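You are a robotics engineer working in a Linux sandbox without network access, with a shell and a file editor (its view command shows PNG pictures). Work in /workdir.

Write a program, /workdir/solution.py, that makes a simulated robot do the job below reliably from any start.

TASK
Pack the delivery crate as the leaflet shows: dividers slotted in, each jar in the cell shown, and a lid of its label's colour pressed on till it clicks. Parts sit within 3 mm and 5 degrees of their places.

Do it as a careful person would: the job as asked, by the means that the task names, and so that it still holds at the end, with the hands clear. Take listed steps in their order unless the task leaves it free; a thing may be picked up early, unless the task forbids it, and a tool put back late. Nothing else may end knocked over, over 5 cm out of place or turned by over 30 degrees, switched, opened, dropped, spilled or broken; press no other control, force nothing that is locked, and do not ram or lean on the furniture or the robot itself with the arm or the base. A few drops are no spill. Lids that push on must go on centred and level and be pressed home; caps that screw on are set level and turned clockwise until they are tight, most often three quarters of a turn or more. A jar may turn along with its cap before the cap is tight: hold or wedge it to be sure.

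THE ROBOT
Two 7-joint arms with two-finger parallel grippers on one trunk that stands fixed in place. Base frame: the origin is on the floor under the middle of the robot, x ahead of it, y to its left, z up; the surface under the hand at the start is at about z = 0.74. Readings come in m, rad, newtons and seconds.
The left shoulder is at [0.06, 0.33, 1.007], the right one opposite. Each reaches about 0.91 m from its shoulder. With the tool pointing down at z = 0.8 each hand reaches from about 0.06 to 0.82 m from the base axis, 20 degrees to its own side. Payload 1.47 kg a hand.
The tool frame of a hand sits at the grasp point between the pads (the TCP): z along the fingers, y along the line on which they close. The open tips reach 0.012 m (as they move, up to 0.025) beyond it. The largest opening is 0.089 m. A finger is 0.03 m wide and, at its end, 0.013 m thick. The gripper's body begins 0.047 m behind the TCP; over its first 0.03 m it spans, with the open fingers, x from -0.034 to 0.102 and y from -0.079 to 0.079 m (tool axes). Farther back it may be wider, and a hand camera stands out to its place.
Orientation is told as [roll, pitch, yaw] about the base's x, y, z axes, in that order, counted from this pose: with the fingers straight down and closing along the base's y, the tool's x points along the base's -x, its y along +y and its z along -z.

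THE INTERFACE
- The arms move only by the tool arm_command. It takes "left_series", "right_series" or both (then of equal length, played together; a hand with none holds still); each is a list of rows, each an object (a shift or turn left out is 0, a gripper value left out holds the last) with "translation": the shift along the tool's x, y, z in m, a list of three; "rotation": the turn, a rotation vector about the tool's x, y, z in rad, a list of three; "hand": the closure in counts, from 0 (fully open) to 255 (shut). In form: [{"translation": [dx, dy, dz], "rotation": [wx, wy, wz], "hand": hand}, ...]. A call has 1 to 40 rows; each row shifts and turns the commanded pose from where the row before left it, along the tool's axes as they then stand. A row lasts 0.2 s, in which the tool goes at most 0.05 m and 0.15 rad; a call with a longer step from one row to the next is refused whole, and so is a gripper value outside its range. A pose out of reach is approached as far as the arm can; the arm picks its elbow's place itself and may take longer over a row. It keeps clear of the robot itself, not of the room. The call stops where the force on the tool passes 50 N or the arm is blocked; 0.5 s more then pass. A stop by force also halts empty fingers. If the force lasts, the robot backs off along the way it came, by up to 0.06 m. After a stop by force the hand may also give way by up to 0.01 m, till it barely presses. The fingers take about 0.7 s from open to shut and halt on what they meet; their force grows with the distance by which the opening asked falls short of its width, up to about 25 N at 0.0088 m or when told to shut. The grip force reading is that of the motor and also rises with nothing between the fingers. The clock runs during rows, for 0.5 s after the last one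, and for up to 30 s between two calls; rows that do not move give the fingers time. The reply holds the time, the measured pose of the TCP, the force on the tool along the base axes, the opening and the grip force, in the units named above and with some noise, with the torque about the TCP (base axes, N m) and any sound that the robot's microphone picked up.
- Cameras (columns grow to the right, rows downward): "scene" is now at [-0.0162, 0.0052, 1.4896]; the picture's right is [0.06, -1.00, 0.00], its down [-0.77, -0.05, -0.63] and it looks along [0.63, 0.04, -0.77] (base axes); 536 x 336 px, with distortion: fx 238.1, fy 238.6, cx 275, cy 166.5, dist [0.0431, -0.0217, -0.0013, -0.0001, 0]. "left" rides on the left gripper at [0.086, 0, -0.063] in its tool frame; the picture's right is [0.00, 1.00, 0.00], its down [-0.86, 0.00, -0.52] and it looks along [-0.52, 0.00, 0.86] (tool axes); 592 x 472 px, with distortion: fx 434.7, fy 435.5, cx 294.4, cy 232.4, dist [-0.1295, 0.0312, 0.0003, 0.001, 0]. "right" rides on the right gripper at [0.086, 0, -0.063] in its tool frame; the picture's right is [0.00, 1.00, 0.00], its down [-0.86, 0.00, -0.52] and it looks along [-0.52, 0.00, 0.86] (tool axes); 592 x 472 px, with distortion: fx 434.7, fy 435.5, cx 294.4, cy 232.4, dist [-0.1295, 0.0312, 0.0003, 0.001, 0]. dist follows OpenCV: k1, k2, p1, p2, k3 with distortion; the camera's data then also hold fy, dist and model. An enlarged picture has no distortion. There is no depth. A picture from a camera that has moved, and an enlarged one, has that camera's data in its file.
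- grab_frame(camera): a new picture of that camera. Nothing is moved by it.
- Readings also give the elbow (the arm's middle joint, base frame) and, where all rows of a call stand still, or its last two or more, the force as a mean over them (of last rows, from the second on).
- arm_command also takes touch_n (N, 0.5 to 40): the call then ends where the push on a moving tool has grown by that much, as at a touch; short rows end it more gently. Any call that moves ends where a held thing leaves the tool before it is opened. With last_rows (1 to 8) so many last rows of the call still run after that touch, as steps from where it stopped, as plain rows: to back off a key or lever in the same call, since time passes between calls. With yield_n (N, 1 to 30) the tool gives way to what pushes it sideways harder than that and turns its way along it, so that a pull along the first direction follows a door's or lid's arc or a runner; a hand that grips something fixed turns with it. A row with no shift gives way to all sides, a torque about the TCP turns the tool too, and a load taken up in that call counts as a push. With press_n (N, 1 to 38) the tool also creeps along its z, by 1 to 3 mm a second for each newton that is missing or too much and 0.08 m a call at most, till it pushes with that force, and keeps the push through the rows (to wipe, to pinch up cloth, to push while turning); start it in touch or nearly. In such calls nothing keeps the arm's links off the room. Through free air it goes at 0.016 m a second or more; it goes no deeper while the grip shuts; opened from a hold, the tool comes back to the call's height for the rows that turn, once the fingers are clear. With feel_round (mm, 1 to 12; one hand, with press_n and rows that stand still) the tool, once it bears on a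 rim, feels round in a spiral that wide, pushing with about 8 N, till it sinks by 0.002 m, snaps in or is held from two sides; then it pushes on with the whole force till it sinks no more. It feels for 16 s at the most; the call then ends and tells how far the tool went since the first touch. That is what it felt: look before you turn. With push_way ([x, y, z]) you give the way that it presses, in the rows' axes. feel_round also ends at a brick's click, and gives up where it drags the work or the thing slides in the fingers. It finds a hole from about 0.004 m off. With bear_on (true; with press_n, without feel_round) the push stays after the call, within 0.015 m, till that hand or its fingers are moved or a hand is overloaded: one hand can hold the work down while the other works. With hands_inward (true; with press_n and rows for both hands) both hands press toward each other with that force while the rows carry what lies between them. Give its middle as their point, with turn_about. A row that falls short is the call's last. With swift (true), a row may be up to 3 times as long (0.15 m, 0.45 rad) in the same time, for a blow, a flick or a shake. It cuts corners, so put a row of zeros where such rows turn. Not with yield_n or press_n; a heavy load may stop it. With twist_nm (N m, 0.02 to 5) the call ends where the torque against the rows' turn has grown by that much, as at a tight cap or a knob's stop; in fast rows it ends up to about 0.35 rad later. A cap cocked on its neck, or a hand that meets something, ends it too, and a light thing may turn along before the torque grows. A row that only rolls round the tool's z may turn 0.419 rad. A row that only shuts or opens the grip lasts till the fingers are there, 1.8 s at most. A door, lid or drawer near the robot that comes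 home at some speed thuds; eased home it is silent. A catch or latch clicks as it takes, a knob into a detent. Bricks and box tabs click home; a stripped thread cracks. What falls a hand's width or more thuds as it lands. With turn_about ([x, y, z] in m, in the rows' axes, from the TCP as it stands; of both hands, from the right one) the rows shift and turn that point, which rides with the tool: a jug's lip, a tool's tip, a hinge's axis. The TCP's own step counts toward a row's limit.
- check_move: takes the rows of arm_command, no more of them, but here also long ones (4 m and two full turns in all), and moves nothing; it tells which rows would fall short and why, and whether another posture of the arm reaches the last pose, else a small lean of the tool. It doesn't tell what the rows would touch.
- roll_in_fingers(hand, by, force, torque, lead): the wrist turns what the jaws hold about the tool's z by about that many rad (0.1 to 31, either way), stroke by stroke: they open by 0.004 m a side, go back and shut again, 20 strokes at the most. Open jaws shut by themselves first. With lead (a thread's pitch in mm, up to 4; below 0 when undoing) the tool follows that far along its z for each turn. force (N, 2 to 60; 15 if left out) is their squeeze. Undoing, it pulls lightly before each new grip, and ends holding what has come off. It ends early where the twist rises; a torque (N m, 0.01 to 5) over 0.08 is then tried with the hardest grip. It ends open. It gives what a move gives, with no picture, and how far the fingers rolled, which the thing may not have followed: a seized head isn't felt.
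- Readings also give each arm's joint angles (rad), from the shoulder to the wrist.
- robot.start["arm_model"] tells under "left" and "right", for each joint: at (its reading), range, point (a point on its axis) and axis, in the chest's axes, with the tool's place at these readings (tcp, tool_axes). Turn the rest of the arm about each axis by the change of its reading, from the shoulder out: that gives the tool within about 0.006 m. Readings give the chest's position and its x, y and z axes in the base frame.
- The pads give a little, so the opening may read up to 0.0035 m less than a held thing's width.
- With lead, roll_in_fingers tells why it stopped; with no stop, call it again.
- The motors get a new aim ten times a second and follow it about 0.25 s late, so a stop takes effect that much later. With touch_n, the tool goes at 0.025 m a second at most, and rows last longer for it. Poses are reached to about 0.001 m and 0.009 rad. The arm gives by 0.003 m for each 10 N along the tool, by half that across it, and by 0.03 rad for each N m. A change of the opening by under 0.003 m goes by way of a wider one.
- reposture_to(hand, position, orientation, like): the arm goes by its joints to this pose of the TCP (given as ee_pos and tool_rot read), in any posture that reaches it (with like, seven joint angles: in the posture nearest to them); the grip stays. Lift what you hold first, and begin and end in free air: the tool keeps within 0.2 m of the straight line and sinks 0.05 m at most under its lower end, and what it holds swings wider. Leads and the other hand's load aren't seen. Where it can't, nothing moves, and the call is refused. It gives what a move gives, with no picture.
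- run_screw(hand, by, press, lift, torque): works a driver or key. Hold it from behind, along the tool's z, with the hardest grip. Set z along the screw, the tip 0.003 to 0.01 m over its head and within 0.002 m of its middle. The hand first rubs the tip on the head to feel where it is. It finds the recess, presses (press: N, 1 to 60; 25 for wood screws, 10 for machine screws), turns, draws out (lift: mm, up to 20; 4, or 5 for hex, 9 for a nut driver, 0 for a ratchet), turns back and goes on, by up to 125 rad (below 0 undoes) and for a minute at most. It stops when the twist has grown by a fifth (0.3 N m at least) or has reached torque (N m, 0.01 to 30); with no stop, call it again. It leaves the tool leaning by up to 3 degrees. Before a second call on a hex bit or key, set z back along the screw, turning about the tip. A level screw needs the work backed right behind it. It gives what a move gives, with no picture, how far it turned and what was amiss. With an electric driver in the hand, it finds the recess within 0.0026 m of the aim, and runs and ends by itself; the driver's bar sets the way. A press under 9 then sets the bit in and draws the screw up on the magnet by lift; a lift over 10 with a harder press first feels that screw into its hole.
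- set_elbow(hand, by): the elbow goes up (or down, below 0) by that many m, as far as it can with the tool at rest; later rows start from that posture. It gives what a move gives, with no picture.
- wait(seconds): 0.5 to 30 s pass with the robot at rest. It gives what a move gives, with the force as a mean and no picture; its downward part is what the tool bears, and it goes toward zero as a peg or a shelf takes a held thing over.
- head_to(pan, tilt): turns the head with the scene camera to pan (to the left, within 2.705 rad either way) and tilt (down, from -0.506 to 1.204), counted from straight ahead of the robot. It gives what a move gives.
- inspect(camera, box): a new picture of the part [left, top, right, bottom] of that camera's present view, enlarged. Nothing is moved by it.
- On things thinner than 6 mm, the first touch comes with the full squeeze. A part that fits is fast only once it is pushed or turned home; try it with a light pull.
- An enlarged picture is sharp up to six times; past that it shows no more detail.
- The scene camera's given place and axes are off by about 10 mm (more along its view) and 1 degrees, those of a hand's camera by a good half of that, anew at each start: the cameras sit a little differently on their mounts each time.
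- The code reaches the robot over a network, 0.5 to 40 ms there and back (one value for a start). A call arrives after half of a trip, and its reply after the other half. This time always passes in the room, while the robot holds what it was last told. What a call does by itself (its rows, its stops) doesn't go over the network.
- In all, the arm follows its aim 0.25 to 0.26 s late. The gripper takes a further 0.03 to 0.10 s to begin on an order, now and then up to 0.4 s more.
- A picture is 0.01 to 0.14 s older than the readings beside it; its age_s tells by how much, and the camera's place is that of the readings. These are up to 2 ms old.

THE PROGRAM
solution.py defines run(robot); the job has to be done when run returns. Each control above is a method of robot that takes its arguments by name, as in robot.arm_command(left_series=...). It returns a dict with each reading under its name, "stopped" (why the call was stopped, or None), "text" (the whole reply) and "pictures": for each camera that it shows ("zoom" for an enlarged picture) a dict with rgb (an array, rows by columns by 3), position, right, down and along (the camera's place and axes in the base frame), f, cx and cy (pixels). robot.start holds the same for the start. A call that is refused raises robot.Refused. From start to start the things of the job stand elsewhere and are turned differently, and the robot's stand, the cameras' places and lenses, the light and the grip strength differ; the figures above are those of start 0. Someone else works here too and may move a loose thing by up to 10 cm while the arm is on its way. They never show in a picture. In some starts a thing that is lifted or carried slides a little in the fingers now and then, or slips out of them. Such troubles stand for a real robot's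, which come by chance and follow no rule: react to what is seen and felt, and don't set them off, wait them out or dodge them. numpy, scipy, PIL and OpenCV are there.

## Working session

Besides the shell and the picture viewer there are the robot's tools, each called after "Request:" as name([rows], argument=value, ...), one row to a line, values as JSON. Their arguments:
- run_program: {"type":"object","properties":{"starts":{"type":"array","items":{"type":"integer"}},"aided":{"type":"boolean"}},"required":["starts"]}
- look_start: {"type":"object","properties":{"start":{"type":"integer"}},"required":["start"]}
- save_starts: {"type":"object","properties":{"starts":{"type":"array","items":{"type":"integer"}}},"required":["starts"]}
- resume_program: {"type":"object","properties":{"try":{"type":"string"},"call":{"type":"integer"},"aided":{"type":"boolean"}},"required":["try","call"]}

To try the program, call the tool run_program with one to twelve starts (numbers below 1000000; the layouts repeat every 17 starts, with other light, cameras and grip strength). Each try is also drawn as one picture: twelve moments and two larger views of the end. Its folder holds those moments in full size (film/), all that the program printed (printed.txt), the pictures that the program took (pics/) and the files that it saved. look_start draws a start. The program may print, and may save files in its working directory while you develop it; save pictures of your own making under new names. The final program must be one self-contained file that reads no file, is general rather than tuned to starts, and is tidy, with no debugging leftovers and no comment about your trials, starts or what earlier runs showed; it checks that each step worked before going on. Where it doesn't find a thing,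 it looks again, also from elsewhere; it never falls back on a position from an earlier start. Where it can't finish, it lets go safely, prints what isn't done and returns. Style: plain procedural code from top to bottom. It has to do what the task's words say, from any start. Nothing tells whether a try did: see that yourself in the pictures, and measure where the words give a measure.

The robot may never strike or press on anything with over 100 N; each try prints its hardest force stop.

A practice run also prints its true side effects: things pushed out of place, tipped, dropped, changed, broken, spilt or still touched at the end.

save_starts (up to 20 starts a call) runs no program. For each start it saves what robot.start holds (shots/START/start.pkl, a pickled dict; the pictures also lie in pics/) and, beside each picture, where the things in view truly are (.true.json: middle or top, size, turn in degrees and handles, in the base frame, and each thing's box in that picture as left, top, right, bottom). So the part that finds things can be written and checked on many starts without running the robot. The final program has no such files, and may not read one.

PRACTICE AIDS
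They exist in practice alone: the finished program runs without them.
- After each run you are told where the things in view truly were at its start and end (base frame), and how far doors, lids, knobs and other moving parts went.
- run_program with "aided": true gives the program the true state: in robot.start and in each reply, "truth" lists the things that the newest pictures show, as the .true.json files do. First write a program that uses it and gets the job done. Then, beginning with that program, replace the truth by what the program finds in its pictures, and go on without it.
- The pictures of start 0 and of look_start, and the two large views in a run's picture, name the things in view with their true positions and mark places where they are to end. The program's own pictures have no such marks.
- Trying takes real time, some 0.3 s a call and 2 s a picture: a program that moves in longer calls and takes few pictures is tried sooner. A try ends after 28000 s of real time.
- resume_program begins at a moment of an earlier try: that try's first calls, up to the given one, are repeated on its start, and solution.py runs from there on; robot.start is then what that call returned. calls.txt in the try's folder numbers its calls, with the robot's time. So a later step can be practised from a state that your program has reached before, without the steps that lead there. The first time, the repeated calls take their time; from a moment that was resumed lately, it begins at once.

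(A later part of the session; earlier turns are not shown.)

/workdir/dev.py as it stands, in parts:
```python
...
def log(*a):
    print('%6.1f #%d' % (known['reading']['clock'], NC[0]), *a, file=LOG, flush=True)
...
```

Request:
run_program(starts=[0,3,10,13,14,15,16,1,2,5,9,11], aided=true)

```text
start 0: the program ran to its end; ended at 963 s after 353 calls; force stops 0; side effects: none; picture: runs/022_start0/film.png
truly, at the start (base frame, m): delivery crate middle [0.499, -0.06, 0.759], turned -90.0 degrees; long divider middle [0.646, -0.05, 0.767], turned -90.0 degrees; short divider middle [0.682, -0.05, 0.767], turned -90.0 degrees; short divider middle [0.718, -0.05, 0.767], turned -90.0 degrees; short divider middle [0.754, -0.05, 0.767], turned -90.0 degrees; yellow label jar middle [0.735, 0.366, 0.783], turned 79.0 degrees; red label jar middle [0.486, 0.28, 0.783], turned 96.0 degrees; green label jar middle [0.714, 0.077, 0.779], turned -83.0 degrees; blue label jar middle [0.674, 0.47, 0.779], turned -47.0 degrees; green label jar middle [0.61, 0.278, 0.783], turned 160.0 degrees; yellow label jar middle [0.7, 0.265, 0.783], turned -65.0 degrees; blue label jar middle [0.71, 0.186, 0.783], turned -95.0 degrees; red label jar middle [0.455, 0.449, 0.779], turned 95.0 degrees; yellow jar lid middle [0.471, -0.337, 0.751], turned -179.0 degrees; red jar lid middle [0.702, -0.188, 0.747], turned 75.0 degrees; green jar lid middle [0.626, -0.301, 0.751], turned -6.0 degrees
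truly, at the end (base frame, m): delivery crate middle [0.499, -0.06, 0.759], turned -90.0 degrees; long divider middle [0.499, -0.059, 0.769], turned -90.0 degrees; short divider middle [0.499, 0.011, 0.769], turned -180.0 degrees; short divider middle [0.712, -0.04, 0.781], turned -90.0 degrees; short divider middle [0.754, -0.05, 0.767], turned -90.0 degrees; yellow label jar middle [0.735, 0.366, 0.783], turned 79.0 degrees; red label jar middle [0.486, 0.28, 0.783], turned 96.0 degrees; green label jar middle [0.714, 0.077, 0.779], turned -83.0 degrees; blue label jar middle [0.674, 0.47, 0.779], turned -47.0 degrees; green label jar middle [0.61, 0.278, 0.783], turned 160.0 degrees; yellow label jar middle [0.7, 0.265, 0.783], turned -65.0 degrees; blue label jar middle [0.71, 0.186, 0.783], turned -95.0 degrees; red label jar middle [0.455, 0.449, 0.779], turned 95.0 degrees; yellow jar lid middle [0.471, -0.337, 0.751], turned -179.0 degrees; red jar lid middle [0.702, -0.188, 0.747], turned 75.0 degrees; green jar lid middle [0.626, -0.301, 0.751], turned -6.0 degrees
Stopped because there is no way to grip the short divider.

start 3: the program ran to its end; ended at 868 s after 284 calls; force stops 0; side effects: none; picture: runs/022_start3/film.png
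truly, at the start (base frame, m): delivery crate middle [0.505, 0.039, 0.759], turned -88.0 degrees; long divider middle [0.646, 0.05, 0.767], turned -90.0 degrees; short divider middle [0.682, 0.05, 0.767], turned -90.0 degrees; short divider middle [0.718, 0.05, 0.767], turned -90.0 degrees; short divider middle [0.754, 0.05, 0.767], turned -90.0 degrees; yellow label jar middle [0.6, 0.365, 0.783], turned -115.0 degrees; red label jar middle [0.46, 0.562, 0.779], turned 63.0 degrees; green label jar middle [0.759, 0.197, 0.779], turned 177.0 degrees; blue label jar middle [0.505, 0.269, 0.783], turned 125.0 degrees; green label jar middle [0.644, 0.453, 0.783], turned 8.0 degrees; yellow label jar middle [0.722, 0.281, 0.783], turned 21.0 degrees; blue label jar middle [0.6, 0.281, 0.783], turned -115.0 degrees; red label jar middle [0.569, 0.465, 0.783], turned -173.0 degrees; yellow jar lid middle [0.627, -0.493, 0.747], turned 52.0 degrees; red jar lid middle [0.76, -0.08, 0.747], turned -81.0 degrees; green jar lid middle [0.689, -0.366, 0.751], turned 18.0 degrees
truly, at the end (base frame, m): delivery crate middle [0.505, 0.039, 0.759], turned -88.0 degrees; long divider middle [0.504, 0.038, 0.769], turned -88.0 degrees; short divider middle [0.687, 0.063, 0.763], turned -90.0 degrees; short divider middle [0.711, 0.051, 0.767], turned -89.0 degrees; short divider middle [0.747, 0.051, 0.767], turned -89.0 degrees; yellow label jar middle [0.6, 0.365, 0.783], turned -115.0 degrees; red label jar middle [0.46, 0.562, 0.779], turned 63.0 degrees; green label jar middle [0.759, 0.197, 0.779], turned 177.0 degrees; blue label jar middle [0.505, 0.269, 0.783], turned 125.0 degrees; green label jar middle [0.644, 0.453, 0.783], turned 8.0 degrees; yellow label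 jar middle [0.722, 0.281, 0.783], turned 21.0 degrees; blue label jar middle [0.6, 0.281, 0.783], turned -115.0 degrees; red label jar middle [0.569, 0.465, 0.783], turned -173.0 degrees; yellow jar lid middle [0.627, -0.493, 0.747], turned 52.0 degrees; red jar lid middle [0.76, -0.08, 0.747], turned -81.0 degrees; green jar lid middle [0.689, -0.366, 0.751], turned 18.0 degrees
Stopped because the fingers did not close on the short divider.

start 10: the program ran to its end; ended at 948 s after 387 calls; force stops 0; side effects: none; picture: runs/022_start10/film.png
truly, at the start (base frame, m): delivery crate middle [0.457, -0.103, 0.759], turned -97.0 degrees; long divider middle [0.596, -0.1, 0.767], turned -90.0 degrees; short divider middle [0.632, -0.1, 0.767], turned -90.0 degrees; short divider middle [0.668, -0.1, 0.767], turned -90.0 degrees; short divider middle [0.704, -0.1, 0.767], turned -90.0 degrees; yellow label jar middle [0.441, 0.217, 0.783], turned 111.0 degrees; red label jar middle [0.473, 0.296, 0.783], turned 170.0 degrees; green label jar middle [0.527, 0.211, 0.783], turned -78.0 degrees; blue label jar middle [0.626, 0.157, 0.783], turned 140.0 degrees; green label jar middle [0.556, 0.432, 0.779], turned -99.0 degrees; yellow label jar middle [0.668, 0.281, 0.783], turned -133.0 degrees; blue label jar middle [0.541, 0.11, 0.783], turned -60.0 degrees; red label jar middle [0.422, 0.409, 0.779], turned 28.0 degrees; yellow jar lid middle [0.485, -0.47, 0.751], turned 71.0 degrees; red jar lid middle [0.666, -0.342, 0.751], turned -90.0 degrees; green jar lid middle [0.568, -0.321, 0.751], turned 50.0 degrees
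truly, at the end (base frame, m): delivery crate middle [0.457, -0.103, 0.759], turned -97.0 degrees; long divider middle [0.457, -0.103, 0.769], turned -97.0 degrees; short divider middle [0.466, -0.034, 0.769], turned 173.0 degrees; short divider middle [0.457, -0.103, 0.769], turned 172.0 degrees; short divider middle [0.447, -0.173, 0.769], turned -8.0 degrees; yellow label jar middle [0.441, 0.217, 0.783], turned 111.0 degrees; red label jar middle [0.473, 0.296, 0.783], turned 170.0 degrees; green label jar middle [0.527, 0.211, 0.783], turned -78.0 degrees; blue label jar middle [0.626, 0.157, 0.783], turned 140.0 degrees; green label jar middle [0.556, 0.432, 0.779], turned -99.0 degrees; yellow label jar middle [0.668, 0.281, 0.783], turned -133.0 degrees; blue label jar middle [0.541, 0.11, 0.783], turned -60.0 degrees; red label jar middle [0.422, 0.409, 0.779], turned 28.0 degrees; yellow jar lid middle [0.485, -0.47, 0.751], turned 71.0 degrees; red jar lid middle [0.666, -0.342, 0.751], turned -90.0 degrees; green jar lid middle [0.568, -0.321, 0.751], turned 50.0 degrees
done

start 13: the program ran to its end; ended at 1293 s after 474 calls; force stops 0; side effects: none; picture: runs/022_start13/film.png
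truly, at the start (base frame, m): delivery crate middle [0.448, -0.062, 0.759], turned -88.0 degrees; long divider middle [0.6, -0.044, 0.767], turned -99.0 degrees; short divider middle [0.635, -0.05, 0.767], turned -99.0 degrees; short divider middle [0.671, -0.056, 0.767], turned -99.0 degrees; short divider middle [0.706, -0.062, 0.767], turned -99.0 degrees; yellow label jar middle [0.672, 0.356, 0.783], turned -130.0 degrees; red label jar middle [0.449, 0.348, 0.783], turned -38.0 degrees; green label jar middle [0.632, 0.157, 0.783], turned 178.0 degrees; blue label jar middle [0.488, 0.183, 0.783], turned 141.0 degrees; green label jar middle [0.564, 0.29, 0.783], turned 137.0 degrees; yellow label jar middle [0.676, 0.252, 0.783], turned -67.0 degrees; blue label jar middle [0.627, 0.473, 0.779], turned -16.0 degrees; red label jar middle [0.477, 0.259, 0.783], turned -92.0 degrees; yellow jar lid middle [0.536, -0.374, 0.751], turned 9.0 degrees; red jar lid middle [0.77, -0.198, 0.747], turned -91.0 degrees; green jar lid middle [0.635, -0.261, 0.751], turned 82.0 degrees
truly, at the end (base frame, m): delivery crate middle [0.448, -0.062, 0.759], turned -88.0 degrees; long divider middle [0.448, -0.062, 0.769], turned -88.0 degrees; short divider middle [0.445, 0.007, 0.769], turned -178.0 degrees; short divider middle [0.448, -0.062, 0.769], turned -178.0 degrees; short divider middle [0.71, -0.06, 0.773], turned -100.0 degrees; yellow label jar middle [0.672, 0.356, 0.783], turned -130.0 degrees; red label jar middle [0.449, 0.348, 0.783], turned -38.0 degrees; green label jar middle [0.632, 0.157, 0.783], turned 178.0 degrees; blue label jar middle [0.488, 0.183, 0.783], turned 141.0 degrees; green label jar middle [0.564, 0.29, 0.783], turned 137.0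 degrees; yellow label jar middle [0.676, 0.252, 0.783], turned -67.0 degrees; blue label jar middle [0.627, 0.473, 0.779], turned -16.0 degrees; red label jar middle [0.477, 0.259, 0.783], turned -92.0 degrees; yellow jar lid middle [0.536, -0.374, 0.751], turned 9.0 degrees; red jar lid middle [0.77, -0.198, 0.747], turned -91.0 degrees; green jar lid middle [0.635, -0.261, 0.751], turned 82.0 degrees
Stopped because the right arm did not arrive.

start 14: the program did not end by itself; ended at 189 s after 69 calls; force stops 0; side effects: none; picture: runs/022_start14/film.png
truly, at the start (base frame, m): delivery crate middle [0.499, 0.017, 0.759], turned 89.0 degrees; long divider middle [0.638, 0.007, 0.767], turned -85.0 degrees; short divider middle [0.673, 0.01, 0.767], turned -85.0 degrees; short divider middle [0.709, 0.013, 0.767], turned -85.0 degrees; short divider middle [0.745, 0.016, 0.767], turned -85.0 degrees; yellow label jar middle [0.593, 0.347, 0.783], turned -163.0 degrees; red label jar middle [0.5, 0.399, 0.783], turned -90.0 degrees; green label jar middle [0.681, 0.209, 0.783], turned 163.0 degrees; blue label jar middle [0.737, 0.327, 0.783], turned 128.0 degrees; green label jar middle [0.596, 0.482, 0.779], turned 152.0 degrees; yellow label jar middle [0.76, 0.138, 0.779], turned -78.0 degrees; blue label jar middle [0.591, 0.218, 0.783], turned -64.0 degrees; red label jar middle [0.479, 0.28, 0.783], turned 66.0 degrees; yellow jar lid middle [0.5, -0.315, 0.751], turned -90.0 degrees; red jar lid middle [0.7, -0.231, 0.751], turned -90.0 degrees; green jar lid middle [0.646, -0.449, 0.752], turned 0.0 degrees
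truly, at the end (base frame, m): delivery crate middle [0.499, 0.017, 0.759], turned 89.0 degrees; long divider middle [0.648, 0.001, 0.781], turned -86.0 degrees; short divider middle [0.673, 0.01, 0.767], turned -85.0 degrees; short divider middle [0.709, 0.013, 0.767], turned -85.0 degrees; short divider middle [0.745, 0.016, 0.767], turned -85.0 degrees; yellow label jar middle [0.593, 0.347, 0.783], turned -163.0 degrees; red label jar middle [0.5, 0.399, 0.783], turned -90.0 degrees; green label jar middle [0.681, 0.209, 0.783], turned 163.0 degrees; blue label jar middle [0.737, 0.327, 0.783], turned 128.0 degrees; green label jar middle [0.596, 0.482, 0.779], turned 152.0 degrees; yellow label jar middle [0.76, 0.138, 0.779], turned -78.0 degrees; blue label jar middle [0.591, 0.218, 0.783], turned -64.0 degrees; red label jar middle [0.479, 0.28, 0.783], turned 66.0 degrees; yellow jar lid middle [0.5, -0.315, 0.751], turned -90.0 degrees; red jar lid middle [0.7, -0.231, 0.751], turned -90.0 degrees; green jar lid middle [0.646, -0.449, 0.752], turned 0.0 degrees

start 15: the program ran to its end; ended at 708 s after 260 calls; force stops 0; side effects: none; picture: runs/022_start15/film.png
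truly, at the start (base frame, m): delivery crate middle [0.494, -0.056, 0.759], turned -89.0 degrees; long divider middle [0.646, -0.05, 0.767], turned -90.0 degrees; short divider middle [0.682, -0.05, 0.767], turned -90.0 degrees; short divider middle [0.718, -0.05, 0.767], turned -90.0 degrees; short divider middle [0.754, -0.05, 0.767], turned -90.0 degrees; yellow label jar middle [0.6, 0.265, 0.783], turned -115.0 degrees; red label jar middle [0.479, 0.346, 0.783], turned 26.0 degrees; green label jar middle [0.67, 0.347, 0.783], turned 76.0 degrees; blue label jar middle [0.714, 0.083, 0.779], turned 140.0 degrees; green label jar middle [0.571, 0.362, 0.783], turned -178.0 degrees; yellow label jar middle [0.583, 0.485, 0.779], turned -76.0 degrees; blue label jar middle [0.6, 0.181, 0.783], turned -115.0 degrees; red label jar middle [0.505, 0.237, 0.783], turned 41.0 degrees; yellow jar lid middle [0.473, -0.437, 0.751], turned 8.0 degrees; red jar lid middle [0.769, -0.19, 0.747], turned 128.0 degrees; green jar lid middle [0.588, -0.295, 0.751], turned 40.0 degrees
truly, at the end (base frame, m): delivery crate middle [0.494, -0.056, 0.759], turned -89.0 degrees; long divider middle [0.494, -0.055, 0.769], turned -89.0 degrees; short divider middle [0.684, -0.054, 0.763], turned -92.0 degrees; short divider middle [0.715, -0.05, 0.767], turned -90.0 degrees; short divider middle [0.75, -0.05, 0.767], turned -90.0 degrees; yellow label jar middle [0.6, 0.265, 0.783], turned -115.0 degrees; red label jar middle [0.479, 0.346, 0.783], turned 26.0 degrees; green label jar middle [0.67, 0.347, 0.783], turned 76.0 degrees; blue label jar middle [0.714, 0.083, 0.779], turned 140.0 degrees; green label jar middle [0.571, 0.362, 0.783], turned -178.0 degrees; yellow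 label jar middle [0.583, 0.485, 0.779], turned -76.0 degrees; blue label jar middle [0.6, 0.181, 0.783], turned -115.0 degrees; red label jar middle [0.505, 0.237, 0.783], turned 41.0 degrees; yellow jar lid middle [0.473, -0.437, 0.751], turned 8.0 degrees; red jar lid middle [0.769, -0.19, 0.747], turned 128.0 degrees; green jar lid middle [0.588, -0.295, 0.751], turned 40.0 degrees
Stopped because there is no way to grip the short divider.

start 16: the program ran to its end; ended at 1531 s after 547 calls; force stops 0; side effects: none; picture: runs/022_start16/film.png
truly, at the start (base frame, m): delivery crate middle [0.453, -0.001, 0.759], turned -87.0 degrees; long divider middle [0.596, 0.0, 0.767], turned -90.0 degrees; short divider middle [0.632, 0.0, 0.767], turned -90.0 degrees; short divider middle [0.668, 0.0, 0.767], turned -90.0 degrees; short divider middle [0.704, 0.0, 0.767], turned -90.0 degrees; yellow label jar middle [0.638, 0.349, 0.783], turned 73.0 degrees; red label jar middle [0.412, 0.334, 0.783], turned -83.0 degrees; green label jar middle [0.646, 0.265, 0.783], turned -62.0 degrees; blue label jar middle [0.446, 0.255, 0.783], turned -112.0 degrees; green label jar middle [0.493, 0.362, 0.783], turned 172.0 degrees; yellow label jar middle [0.673, 0.15, 0.779], turned 140.0 degrees; blue label jar middle [0.559, 0.276, 0.783], turned -15.0 degrees; red label jar middle [0.609, 0.425, 0.783], turned -84.0 degrees; yellow jar lid middle [0.545, -0.311, 0.751], turned -93.0 degrees; red jar lid middle [0.755, -0.221, 0.747], turned -96.0 degrees; green jar lid middle [0.55, -0.231, 0.751], turned -90.0 degrees
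truly, at the end (base frame, m): delivery crate middle [0.453, -0.001, 0.759], turned -87.0 degrees; long divider middle [0.453, -0.001, 0.769], turned -87.0 degrees; short divider middle [0.45, 0.07, 0.769], turned -177.0 degrees; short divider middle [0.454, -0.001, 0.769], turned -178.0 degrees; short divider middle [0.457, -0.071, 0.769], turned -178.0 degrees; yellow label jar middle [0.638, 0.349, 0.783], turned 73.0 degrees; red label jar middle [0.412, 0.334, 0.783], turned -83.0 degrees; green label jar middle [0.646, 0.265, 0.783], turned -62.0 degrees; blue label jar middle [0.446, 0.255, 0.783], turned -112.0 degrees; green label jar middle [0.493, 0.362, 0.783], turned 172.0 degrees; yellow label jar middle [0.673, 0.15, 0.779], turned 140.0 degrees; blue label jar middle [0.559, 0.276, 0.783], turned -15.0 degrees; red label jar middle [0.609, 0.425, 0.783], turned -84.0 degrees; yellow jar lid middle [0.545, -0.311, 0.751], turned -93.0 degrees; red jar lid middle [0.755, -0.221, 0.747], turned -96.0 degrees; green jar lid middle [0.55, -0.231, 0.751], turned -90.0 degrees
done

start 1: the program ran to its end; ended at 1193 s after 440 calls; force stops 0; side effects: none; picture: runs/022_start1/film.png
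truly, at the start (base frame, m): delivery crate middle [0.52, -0.05, 0.759], turned -90.0 degrees; long divider middle [0.638, -0.045, 0.767], turned -93.0 degrees; short divider middle [0.674, -0.047, 0.767], turned -93.0 degrees; short divider middle [0.71, -0.049, 0.767], turned -93.0 degrees; short divider middle [0.746, -0.051, 0.767], turned -93.0 degrees; yellow label jar middle [0.737, 0.171, 0.783], turned 13.0 degrees; red label jar middle [0.48, 0.343, 0.783], turned -117.0 degrees; green label jar middle [0.812, 0.011, 0.779], turned -168.0 degrees; blue label jar middle [0.469, 0.185, 0.783], turned 88.0 degrees; green label jar middle [0.684, 0.277, 0.783], turned -101.0 degrees; yellow label jar middle [0.7, 0.368, 0.783], turned 126.0 degrees; blue label jar middle [0.51, 0.48, 0.779], turned 140.0 degrees; red label jar middle [0.685, 0.473, 0.779], turned -23.0 degrees; yellow jar lid middle [0.494, -0.432, 0.751], turned -85.0 degrees; red jar lid middle [0.747, -0.186, 0.747], turned 57.0 degrees; green jar lid middle [0.726, -0.4, 0.751], turned 27.0 degrees
truly, at the end (base frame, m): delivery crate middle [0.52, -0.05, 0.759], turned -90.0 degrees; long divider middle [0.52, -0.05, 0.769], turned -90.0 degrees; short divider middle [0.521, 0.02, 0.769], turned -180.0 degrees; short divider middle [0.52, -0.051, 0.769], turned 0.0 degrees; short divider middle [0.519, -0.119, 0.769], turned 180.0 degrees; yellow label jar middle [0.737, 0.171, 0.783], turned 13.0 degrees; red label jar middle [0.48, 0.343, 0.783], turned -117.0 degrees; green label jar middle [0.813, 0.011, 0.779], turned -168.0 degrees; blue label jar middle [0.469, 0.185, 0.783], turned 88.0 degrees; green label jar middle [0.684, 0.277, 0.783], turned -101.0 degrees; yellow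 label jar middle [0.7, 0.368, 0.783], turned 126.0 degrees; blue label jar middle [0.51, 0.48, 0.779], turned 140.0 degrees; red label jar middle [0.685, 0.473, 0.779], turned -23.0 degrees; yellow jar lid middle [0.494, -0.432, 0.751], turned -85.0 degrees; red jar lid middle [0.747, -0.186, 0.747], turned 57.0 degrees; green jar lid middle [0.726, -0.4, 0.751], turned 27.0 degrees
done

start 2: the program ran to its end; ended at 1101 s after 409 calls; force stops 0; side effects: none; picture: runs/022_start2/film.png
truly, at the start (base frame, m): delivery crate middle [0.509, -0.009, 0.759], turned -91.0 degrees; long divider middle [0.64, 0.012, 0.767], turned -83.0 degrees; short divider middle [0.676, 0.017, 0.767], turned -83.0 degrees; short divider middle [0.712, 0.021, 0.767], turned -83.0 degrees; short divider middle [0.747, 0.026, 0.767], turned -83.0 degrees; yellow label jar middle [0.597, 0.4, 0.783], turned 58.0 degrees; red label jar middle [0.69, 0.401, 0.783], turned 93.0 degrees; green label jar middle [0.916, 0.236, 0.779], turned 174.0 degrees; blue label jar middle [0.496, 0.219, 0.783], turned -4.0 degrees; green label jar middle [0.453, 0.478, 0.779], turned 57.0 degrees; yellow label jar middle [0.7, 0.315, 0.783], turned -65.0 degrees; blue label jar middle [0.6, 0.231, 0.783], turned -115.0 degrees; red label jar middle [0.522, 0.312, 0.783], turned 92.0 degrees; yellow jar lid middle [0.5, -0.315, 0.751], turned -90.0 degrees; red jar lid middle [0.603, -0.234, 0.751], turned -138.0 degrees; green jar lid middle [0.718, -0.512, 0.747], turned -25.0 degrees
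truly, at the end (base frame, m): delivery crate middle [0.509, -0.009, 0.759], turned -91.0 degrees; long divider middle [0.509, -0.01, 0.769], turned -91.0 degrees; short divider middle [0.51, 0.06, 0.769], turned 179.0 degrees; short divider middle [0.508, -0.009, 0.769], turned -1.0 degrees; short divider middle [0.781, 0.034, 0.754], turned -84.0 degrees; yellow label jar middle [0.597, 0.4, 0.783], turned 58.0 degrees; red label jar middle [0.69, 0.401, 0.783], turned 93.0 degrees; green label jar middle [0.916, 0.236, 0.779], turned 174.0 degrees; blue label jar middle [0.496, 0.219, 0.783], turned -4.0 degrees; green label jar middle [0.453, 0.478, 0.779], turned 57.0 degrees; yellow label jar middle [0.7, 0.315, 0.783], turned -65.0 degrees; blue label jar middle [0.6, 0.231, 0.783], turned -115.0 degrees; red label jar middle [0.522, 0.312, 0.783], turned 92.0 degrees; yellow jar lid middle [0.5, -0.315, 0.751], turned -90.0 degrees; red jar lid middle [0.603, -0.234, 0.751], turned -138.0 degrees; green jar lid middle [0.718, -0.512, 0.747], turned -25.0 degrees
Stopped because there is no way to grip the short divider.

start 5: the program ran to its end; ended at 1233 s after 505 calls; force stops 0; side effects: none; picture: runs/022_start5/film.png
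truly, at the start (base frame, m): delivery crate middle [0.467, 0.04, 0.759], turned -88.0 degrees; long divider middle [0.587, 0.051, 0.767], turned -87.0 degrees; short divider middle [0.623, 0.053, 0.767], turned -87.0 degrees; short divider middle [0.659, 0.055, 0.767], turned -87.0 degrees; short divider middle [0.695, 0.057, 0.767], turned -87.0 degrees; yellow label jar middle [0.82, 0.325, 0.779], turned -124.0 degrees; red label jar middle [0.521, 0.364, 0.783], turned -99.0 degrees; green label jar middle [0.77, 0.139, 0.779], turned 91.0 degrees; blue label jar middle [0.643, 0.347, 0.783], turned 88.0 degrees; green label jar middle [0.457, 0.462, 0.783], turned -66.0 degrees; yellow label jar middle [0.593, 0.451, 0.783], turned -176.0 degrees; blue label jar middle [0.55, 0.26, 0.783], turned 74.0 degrees; red label jar middle [0.685, 0.564, 0.779], turned -26.0 degrees; yellow jar lid middle [0.429, -0.191, 0.751], turned -67.0 degrees; red jar lid middle [0.759, -0.116, 0.747], turned -30.0 degrees; green jar lid middle [0.494, -0.453, 0.747], turned -137.0 degrees
truly, at the end (base frame, m): delivery crate middle [0.468, 0.04, 0.759], turned -88.0 degrees; long divider middle [0.468, 0.041, 0.769], turned -88.0 degrees; short divider middle [0.465, 0.11, 0.769], turned 2.0 degrees; short divider middle [0.468, 0.04, 0.769], turned 2.0 degrees; short divider middle [0.471, -0.029, 0.769], turned 2.0 degrees; yellow label jar middle [0.82, 0.325, 0.779], turned -124.0 degrees; red label jar middle [0.521, 0.364, 0.783], turned -99.0 degrees; green label jar middle [0.77, 0.139, 0.779], turned 91.0 degrees; blue label jar middle [0.643, 0.347, 0.783], turned 88.0 degrees; green label jar middle [0.457, 0.462, 0.783], turned -66.0 degrees; yellow label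 jar middle [0.593, 0.451, 0.783], turned -176.0 degrees; blue label jar middle [0.55, 0.26, 0.783], turned 74.0 degrees; red label jar middle [0.685, 0.564, 0.779], turned -26.0 degrees; yellow jar lid middle [0.429, -0.191, 0.751], turned -67.0 degrees; red jar lid middle [0.759, -0.116, 0.747], turned -30.0 degrees; green jar lid middle [0.494, -0.453, 0.747], turned -137.0 degrees
done

start 9: the program ran to its end; ended at 880 s after 293 calls; force stops 0; side effects: none; picture: runs/022_start9/film.png
truly, at the start (base frame, m): delivery crate middle [0.518, -0.059, 0.759], turned -90.0 degrees; long divider middle [0.646, -0.05, 0.767], turned -90.0 degrees; short divider middle [0.682, -0.05, 0.767], turned -90.0 degrees; short divider middle [0.718, -0.05, 0.767], turned -90.0 degrees; short divider middle [0.754, -0.05, 0.767], turned -90.0 degrees; yellow label jar middle [0.686, 0.365, 0.783], turned -139.0 degrees; red label jar middle [0.5, 0.349, 0.783], turned -90.0 degrees; green label jar middle [0.506, 0.445, 0.779], turned -161.0 degrees; blue label jar middle [0.656, 0.278, 0.783], turned 24.0 degrees; green label jar middle [0.81, 0.206, 0.779], turned -3.0 degrees; yellow label jar middle [0.737, 0.083, 0.779], turned 134.0 degrees; blue label jar middle [0.614, 0.159, 0.783], turned -143.0 degrees; red label jar middle [0.576, 0.336, 0.783], turned 174.0 degrees; yellow jar lid middle [0.584, -0.463, 0.751], turned -17.0 degrees; red jar lid middle [0.813, -0.273, 0.747], turned 176.0 degrees; green jar lid middle [0.729, -0.199, 0.747], turned 150.0 degrees
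truly, at the end (base frame, m): delivery crate middle [0.518, -0.059, 0.759], turned -90.0 degrees; long divider middle [0.518, -0.059, 0.769], turned -90.0 degrees; short divider middle [0.517, 0.012, 0.769], turned -180.0 degrees; short divider middle [0.712, -0.062, 0.781], turned -90.0 degrees; short divider middle [0.754, -0.05, 0.767], turned -90.0 degrees; yellow label jar middle [0.686, 0.365, 0.783], turned -139.0 degrees; red label jar middle [0.5, 0.349, 0.783], turned -90.0 degrees; green label jar middle [0.506, 0.445, 0.779], turned -161.0 degrees; blue label jar middle [0.656, 0.278, 0.783], turned 24.0 degrees; green label jar middle [0.81, 0.206, 0.779], turned -3.0 degrees; yellow label jar middle [0.737, 0.083, 0.779], turned 134.0 degrees; blue label jar middle [0.614, 0.159, 0.783], turned -143.0 degrees; red label jar middle [0.576, 0.336, 0.783], turned 174.0 degrees; yellow jar lid middle [0.584, -0.463, 0.751], turned -17.0 degrees; red jar lid middle [0.813, -0.273, 0.747], turned 176.0 degrees; green jar lid middle [0.729, -0.199, 0.747], turned 150.0 degrees
Stopped because there is no way to grip the short divider.

start 11: the program ran to its end; ended at 1502 s after 604 calls; force stops 0; side effects: none; picture: runs/022_start11/film.png
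truly, at the start (base frame, m): delivery crate middle [0.484, 0.035, 0.759], turned -91.0 degrees; long divider middle [0.596, 0.05, 0.767], turned -90.0 degrees; short divider middle [0.632, 0.05, 0.767], turned -90.0 degrees; short divider middle [0.668, 0.05, 0.767], turned -90.0 degrees; short divider middle [0.704, 0.05, 0.767], turned -90.0 degrees; yellow label jar middle [0.633, 0.564, 0.779], turned -29.0 degrees; red label jar middle [0.442, 0.432, 0.783], turned -124.0 degrees; green label jar middle [0.54, 0.444, 0.783], turned -170.0 degrees; blue label jar middle [0.431, 0.276, 0.783], turned -61.0 degrees; green label jar middle [0.655, 0.35, 0.783], turned 119.0 degrees; yellow label jar middle [0.448, 0.579, 0.779], turned -68.0 degrees; blue label jar middle [0.548, 0.353, 0.783], turned -147.0 degrees; red label jar middle [0.64, 0.437, 0.783], turned -79.0 degrees; yellow jar lid middle [0.442, -0.255, 0.751], turned -17.0 degrees; red jar lid middle [0.628, -0.481, 0.747], turned -110.0 degrees; green jar lid middle [0.643, -0.181, 0.751], turned -44.0 degrees
truly, at the end (base frame, m): delivery crate middle [0.482, 0.034, 0.759], turned -91.0 degrees; long divider middle [0.482, 0.033, 0.769], turned -91.0 degrees; short divider middle [0.483, 0.103, 0.769], turned -1.0 degrees; short divider middle [0.482, 0.033, 0.769], turned 179.0 degrees; short divider middle [0.48, -0.037, 0.769], turned -1.0 degrees; yellow label jar middle [0.633, 0.564, 0.779], turned -29.0 degrees; red label jar middle [0.442, 0.432, 0.783], turned -124.0 degrees; green label jar middle [0.54, 0.444, 0.783], turned -170.0 degrees; blue label jar middle [0.431, 0.276, 0.783], turned -61.0 degrees; green label jar middle [0.655, 0.35, 0.783], turned 119.0 degrees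; yellow label jar middle [0.448, 0.579, 0.779], turned -68.0 degrees; blue label jar middle [0.548, 0.353, 0.783], turned -147.0 degrees; red label jar middle [0.64, 0.437, 0.783], turned -79.0 degrees; yellow jar lid middle [0.442, -0.255, 0.751], turned -17.0 degrees; red jar lid middle [0.628, -0.481, 0.747], turned -110.0 degrees; green jar lid middle [0.643, -0.181, 0.751], turned -44.0 degrees
done
```

```bash
cd /workdir; tail -5 runs/022_start14/printed.txt; tail -4 runs/022_start14/log.txt | cut -c1-200; tail -3 runs/022_start14/calls.txt| cut -c1-200; ls runs/022_start14; for s in 0 3 13 15 2 9; do echo "== $s"; python3 - $s <<'E'
import sys,re
L=open(f'/workdir/runs/022_start{sys.argv[1]}/log.txt').read().split('\n')
i=max(i for i,l in enumerate(L) if 'JOB' in l)
for l in [l for l in L[i:] if re.search('TROUBLE|  stray (l|s)| grasp |shove|DROP|shut|meet|aside',l)][:15]: print(re.sub(r'\s+',' ',l)[:130])
E
done
```

```text
 178.6 #63 SLIP long divider [648.38   1.03 820.41  -0.08   0.07 -85.5 ] stop=None F=[0.09, 0.0, -0.06] T=[-0.02, 0.0, 0.0] w=0.0 g=21 
 178.6 #63 TROUBLE it slipped out of the fingers None 
 187.3 #67   short [-3.15 -2.74  0.87  0.09 -0.25  0.66] [-0.846, -0.62, 0.129, 2.344, 0.077, 1.41, -2.313]
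 188.8 #69   crate [-0.  0.  0.] [0.96]
67 187.3 s arm_command
68 188.8 s arm_command
69 188.8 s inspect
calls.txt
film
film.png
log.txt
pics
printed.txt
solution.py
text.txt
== 0
 652.6 #259 grasp short divider None right [718.49 -86.2 789.81] lean 5 yaw -90 room 6.2
 671.4 #269 shut [ 0.15 0.22 -0.16] stop=None F=[0.05, -0.2, 0.01] T=[0.0, 0.01, 0.0] w=5.9 g=25 
 675.2 #272 DROP at top [-0.01 0. -0.01]
 678.6 #273 TROUBLE it slipped out of the fingers None 
 767.3 #300 stray short divider [754.01 -50.97 746.08 0.27 -0.12 -89.94] [0.67 0.77 0.91] 0.78
 767.3 #300 stray short divider [ 753.84 -50.95 788.06 -127.19 127.09 -0.18] [0.67 0.73 0.83] 0.74
 767.3 #300 TROUBLE there is no way to grip the short divider None 
 848.4 #322 stray short divider [753.72 -50.85 746.3 0.24 0.03 -89.93] [0.65 0.86 0.95] 0.82
 848.4 #322 stray short divider [ 753.64 -51.01 788.28 -127.24 127.08 0.04] [0.66 0.78 0.82] 0.75
 848.4 #322 TROUBLE there is no way to grip the short divider None 
 946.0 #351 stray short divider [753.5 -50.99 746.5 -0.04 -0.2 90.06] [0.69 0.78 0.91] 0.79
 946.0 #351 stray short divider [753.41 -51. 788.47 127.2 127.33 0.21] [0.63 0.71 0.81] 0.72
 946.0 #351 TROUBLE there is no way to grip the short divider None 
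== 3
 353.3 #132 grasp short divider None left [681.57 82.82 788.83] lean 0 yaw 90 room 6.0
 368.5 #140 shut [-0.32 0.56 0.76] stop=None F=[0.62, -0.16, -0.02] T=[0.0, -0.06, 0.07] w=5.9 g=28 
 372.3 #143 DROP at top [ 0.01 -0. -0.01]
 375.8 #144 TROUBLE it slipped out of the fingers None 
 476.5 #171 stray short divider [721.79 49.9 785.85 89.75 -89.83 -53.37] [0.44 0.69 0.46 0.77 0.44] 0.56
 476.5 #171 stray short divider [684.94 50.42 765.74 -47.71 47.91 -80.5 ] [0.4 0.7 0.48 0.79 0.41] 0.56
 476.5 #171 grasp short divider None right [691.65 -16.16 797.03] lean 60 yaw -75 room 1.0
 512.8 #181 shut [ 0.8 0.57 -0.92] stop=None F=[-0.31, -0.11, 1.42] T=[-0.02, 0.0, 0.0] w=6.0 g=27 
 512.8 #181 TROUBLE the fingers did not close on the short divider None 
 616.0 #213 stray short divider [676. 51.24 762.87 -70.03 67.96 -68.01] [0.82 0.71 0.58 0.57 0.85] 0.71
 616.0 #213 stray short divider [717.93 52.54 763.03 70.22 -68.07 -67.94] [0.98 0.8 0.62 0.66 0.96] 0.80
 616.0 #213 shove short divider [717.93 52.54 763.03 70.22 -68.07 -67.94] [ 0.03 -1. 0. ] 0.038 left [693.41 142.83 762.9 ] 0.0
 652.1 #219 shoved [ 0.97 -43.4 -0.22] None
 669.6 #228 stray short divider [729.94 53.01 766.87 85.99 -83.64 -56.7 ] [0.67 0.45 0.37] 0.50
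 669.6 #228 stray short divider [690.98 52.04 751.36 -53.5 51.96 -76.92] [0.62 0.44 0.42] 0.49
== 13
 974.9 #368 grasp short divider None right [695.77 -95.19 788.62] lean 0 yaw -100 room 5.9
 990.7 #376 shut [0.02 0.79 0.64] stop=None F=[0.15, -0.15, 0.04] T=[0.0, -0.02, -0.05] w=6.1 g=27 
 994.4 #379 DROP at top [ 0. 0. -0.01]
 997.9 #380 TROUBLE it slipped out of the fingers None 
1070.2 #405 stray short divider [ 720.54 -62.38 791.91 100.85 -120.54 -32.55] [0.64 0.53 0.77] 0.65
1070.2 #405 stray short divider [699.61 -58.7 755.66 -22.33 26.34 -97.56] [0.72 0.6 0.88] 0.73
1070.2 #405 grasp short divider None right [ 719.12 -115. 805.49] lean 56 yaw -115 room 8.0
1090.8 #412 TROUBLE the right arm did not arrive None 
1165.0 #437 stray short divider [ 721.02 -62.18 791.06 -118.57 -99.3 26.91] [0.52 0.79 0.8 0.74 0.87] 0.74
1165.0 #437 stray short divider [700.19 -58.52 754.73 25.05 21.12 77.9 ] [0.65 0.94 0.91 0.93 0.95] 0.87
1165.0 #437 grasp short divider None right [ 719.59 -114.86 804.55] lean 56 yaw -114 room 8.0
1184.1 #442 TROUBLE the right arm did not arrive None 
1268.6 #466 stray short divider [ 720.56 -62.37 791.87 101.04 -120.51 -32.74] [0.61 0.54 0.75] 0.63
1268.6 #466 stray short divider [699.67 -58.53 755.58 -22.22 26.41 -97.48] [0.59 0.68 0.88] 0.72
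1268.6 #466 grasp short divider None right [ 719.21 -114.92 805.3 ] lean 56 yaw -115 room 8.0
== 15
 342.9 #142 grasp short divider None right [682.24 -83.52 788.99] lean 0 yaw -90 room 6.0
 357.8 #150 shut [-1.82 0.34 0.38] stop=None F=[0.53, 0.21, 0.12] T=[0.0, -0.02, -0.07] w=6.1 g=27 
 361.5 #153 DROP at top [ 0.01 -0. -0. ]
 364.9 #154 TROUBLE it slipped out of the fingers None 
 460.0 #185 stray short divider [722.53 -51.66 783.14 -93.15 -94.3 48.79] [0.51 0.57 0.54 0.31] 0.48
 460.0 #185 stray short divider [687.99 -52.54 758.63 43.34 43.83 82.19] [0.35 0.57 0.53 0.28] 0.43
 460.0 #185 TROUBLE there is no way to grip the short divider None 
 555.1 #212 stray short divider [722.01 -53.27 785.33 91.92 -91.58 -51.39] [0.39 0.73 0.69 0.69 0.44] 0.59
 555.1 #212 stray short divider [686.2 -53.4 763.42 -45.55 45.58 -81.18] [0.48 0.69 0.7 0.71 0.42] 0.60
 555.1 #212 grasp short divider None right [690.22 5.2 796.91] lean 42 yaw -279 room 1.1
 580.6 #221 shut [1.98 1.17 4.76] stop=None F=[1.39, 0.18, 2.79] T=[-0.09, 0.16, 0.19] w=13.9 g=28 
 580.6 #221 TROUBLE the fingers did not close on the short divider None 
 683.5 #256 stray short divider [723.32 -53.73 768.11 78.19 -91.06 -49.38] [0.33 0.28 0.49 0.59] 0.42
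 683.5 #256 stray short divider [683.69 -55.39 754.7 -56.74 50.45 -82.65] [0.39 0.27 0.64 0.56] 0.46
 683.5 #256 TROUBLE there is no way to grip the short divider None 
== 2
 805.1 #318 grasp short divider None left [746.67 67.68 792.63] lean 20 yaw 96 room 6.0
 824.1 #328 shut [0.2 0.34 0.41] stop=None F=[-0.04, 0.19, -0.12] T=[0.02, 0.0, -0.02] w=5.7 g=23 
 827.9 #331 DROP at top [-0.01 -0. -0.01]
 831.4 #332 TROUBLE it slipped out of the fingers None 
 907.3 #359 stray short divider [796.53 35.63 743.48 -47.47 -53.1 85.08] [0.7 0.58 0.66] 0.64
 907.3 #359 stray short divider [759.1 31.76 761.91 84. 93.63 58.33] [0.69 0.64 0.73] 0.69
 907.3 #359 TROUBLE there is no way to grip the short divider None 
 983.0 #379 stray short divider [798.45 34.84 741.79 -49.48 -50.59 84.3 ] [0.7 0.52 0.47] 0.56
 983.0 #379 stray short divider [759.13 31.58 761.91 83.92 93.58 58.32] [0.74 0.66 0.73] 0.71
 983.0 #379 TROUBLE there is no way to grip the short divider None 
1081.7 #405 stray short divider [796.64 35.68 743.4 51.64 -46.34 -74.28] [0.74 0.61 0.64] 0.67
1081.7 #405 stray short divider [759.15 31.71 761.87 -91.82 82.34 -51.31] [0.76 0.71 0.73] 0.73
1081.7 #405 TROUBLE there is no way to grip the short divider None 
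== 9
 580.7 #213 grasp short divider None right [718.36 -84.76 790.04] lean 5 yaw -90 room 6.1
 597.0 #221 shut [-0.34 -0.37 0.09] stop=None F=[0.19, 0.23, 0.12] T=[0.0, -0.04, 0.03] w=5.8 g=27 
 600.7 #224 DROP at top [-0.01 -0. -0.01]
 604.2 #225 TROUBLE it slipped out of the fingers None 
 685.3 #247 stray short divider [753.61 -49.48 746.55 -0.27 -0.17 90.02] [0.72 0.94 0.89] 0.85
 685.3 #247 stray short divider [753.42 -49.38 788.53 127.11 127.14 0.24] [0.71 0.81 0.83] 0.78
 685.3 #247 TROUBLE there is no way to grip the short divider None 
 767.5 #269 stray short divider [756.65 -49.29 746.87 -3.62 -3.84 90.1 ] [0.71 0.96 0.69] 0.79
 767.5 #269 stray short divider [753.24 -49.39 788.69 127.22 127.03 0.05] [0.69 0.7 0.81] 0.73
 767.5 #269 TROUBLE there is no way to grip the short divider None 
 865.1 #291 stray short divider [756.41 -49.24 746.99 -3.45 -3.76 90.15] [0.73 0.98 0.73] 0.81
 865.1 #291 stray short divider [753.15 -49.34 788.8 127.17 127.09 0.22] [0.69 0.76 0.83] 0.76
 865.1 #291 TROUBLE there is no way to grip the short divider None 
```

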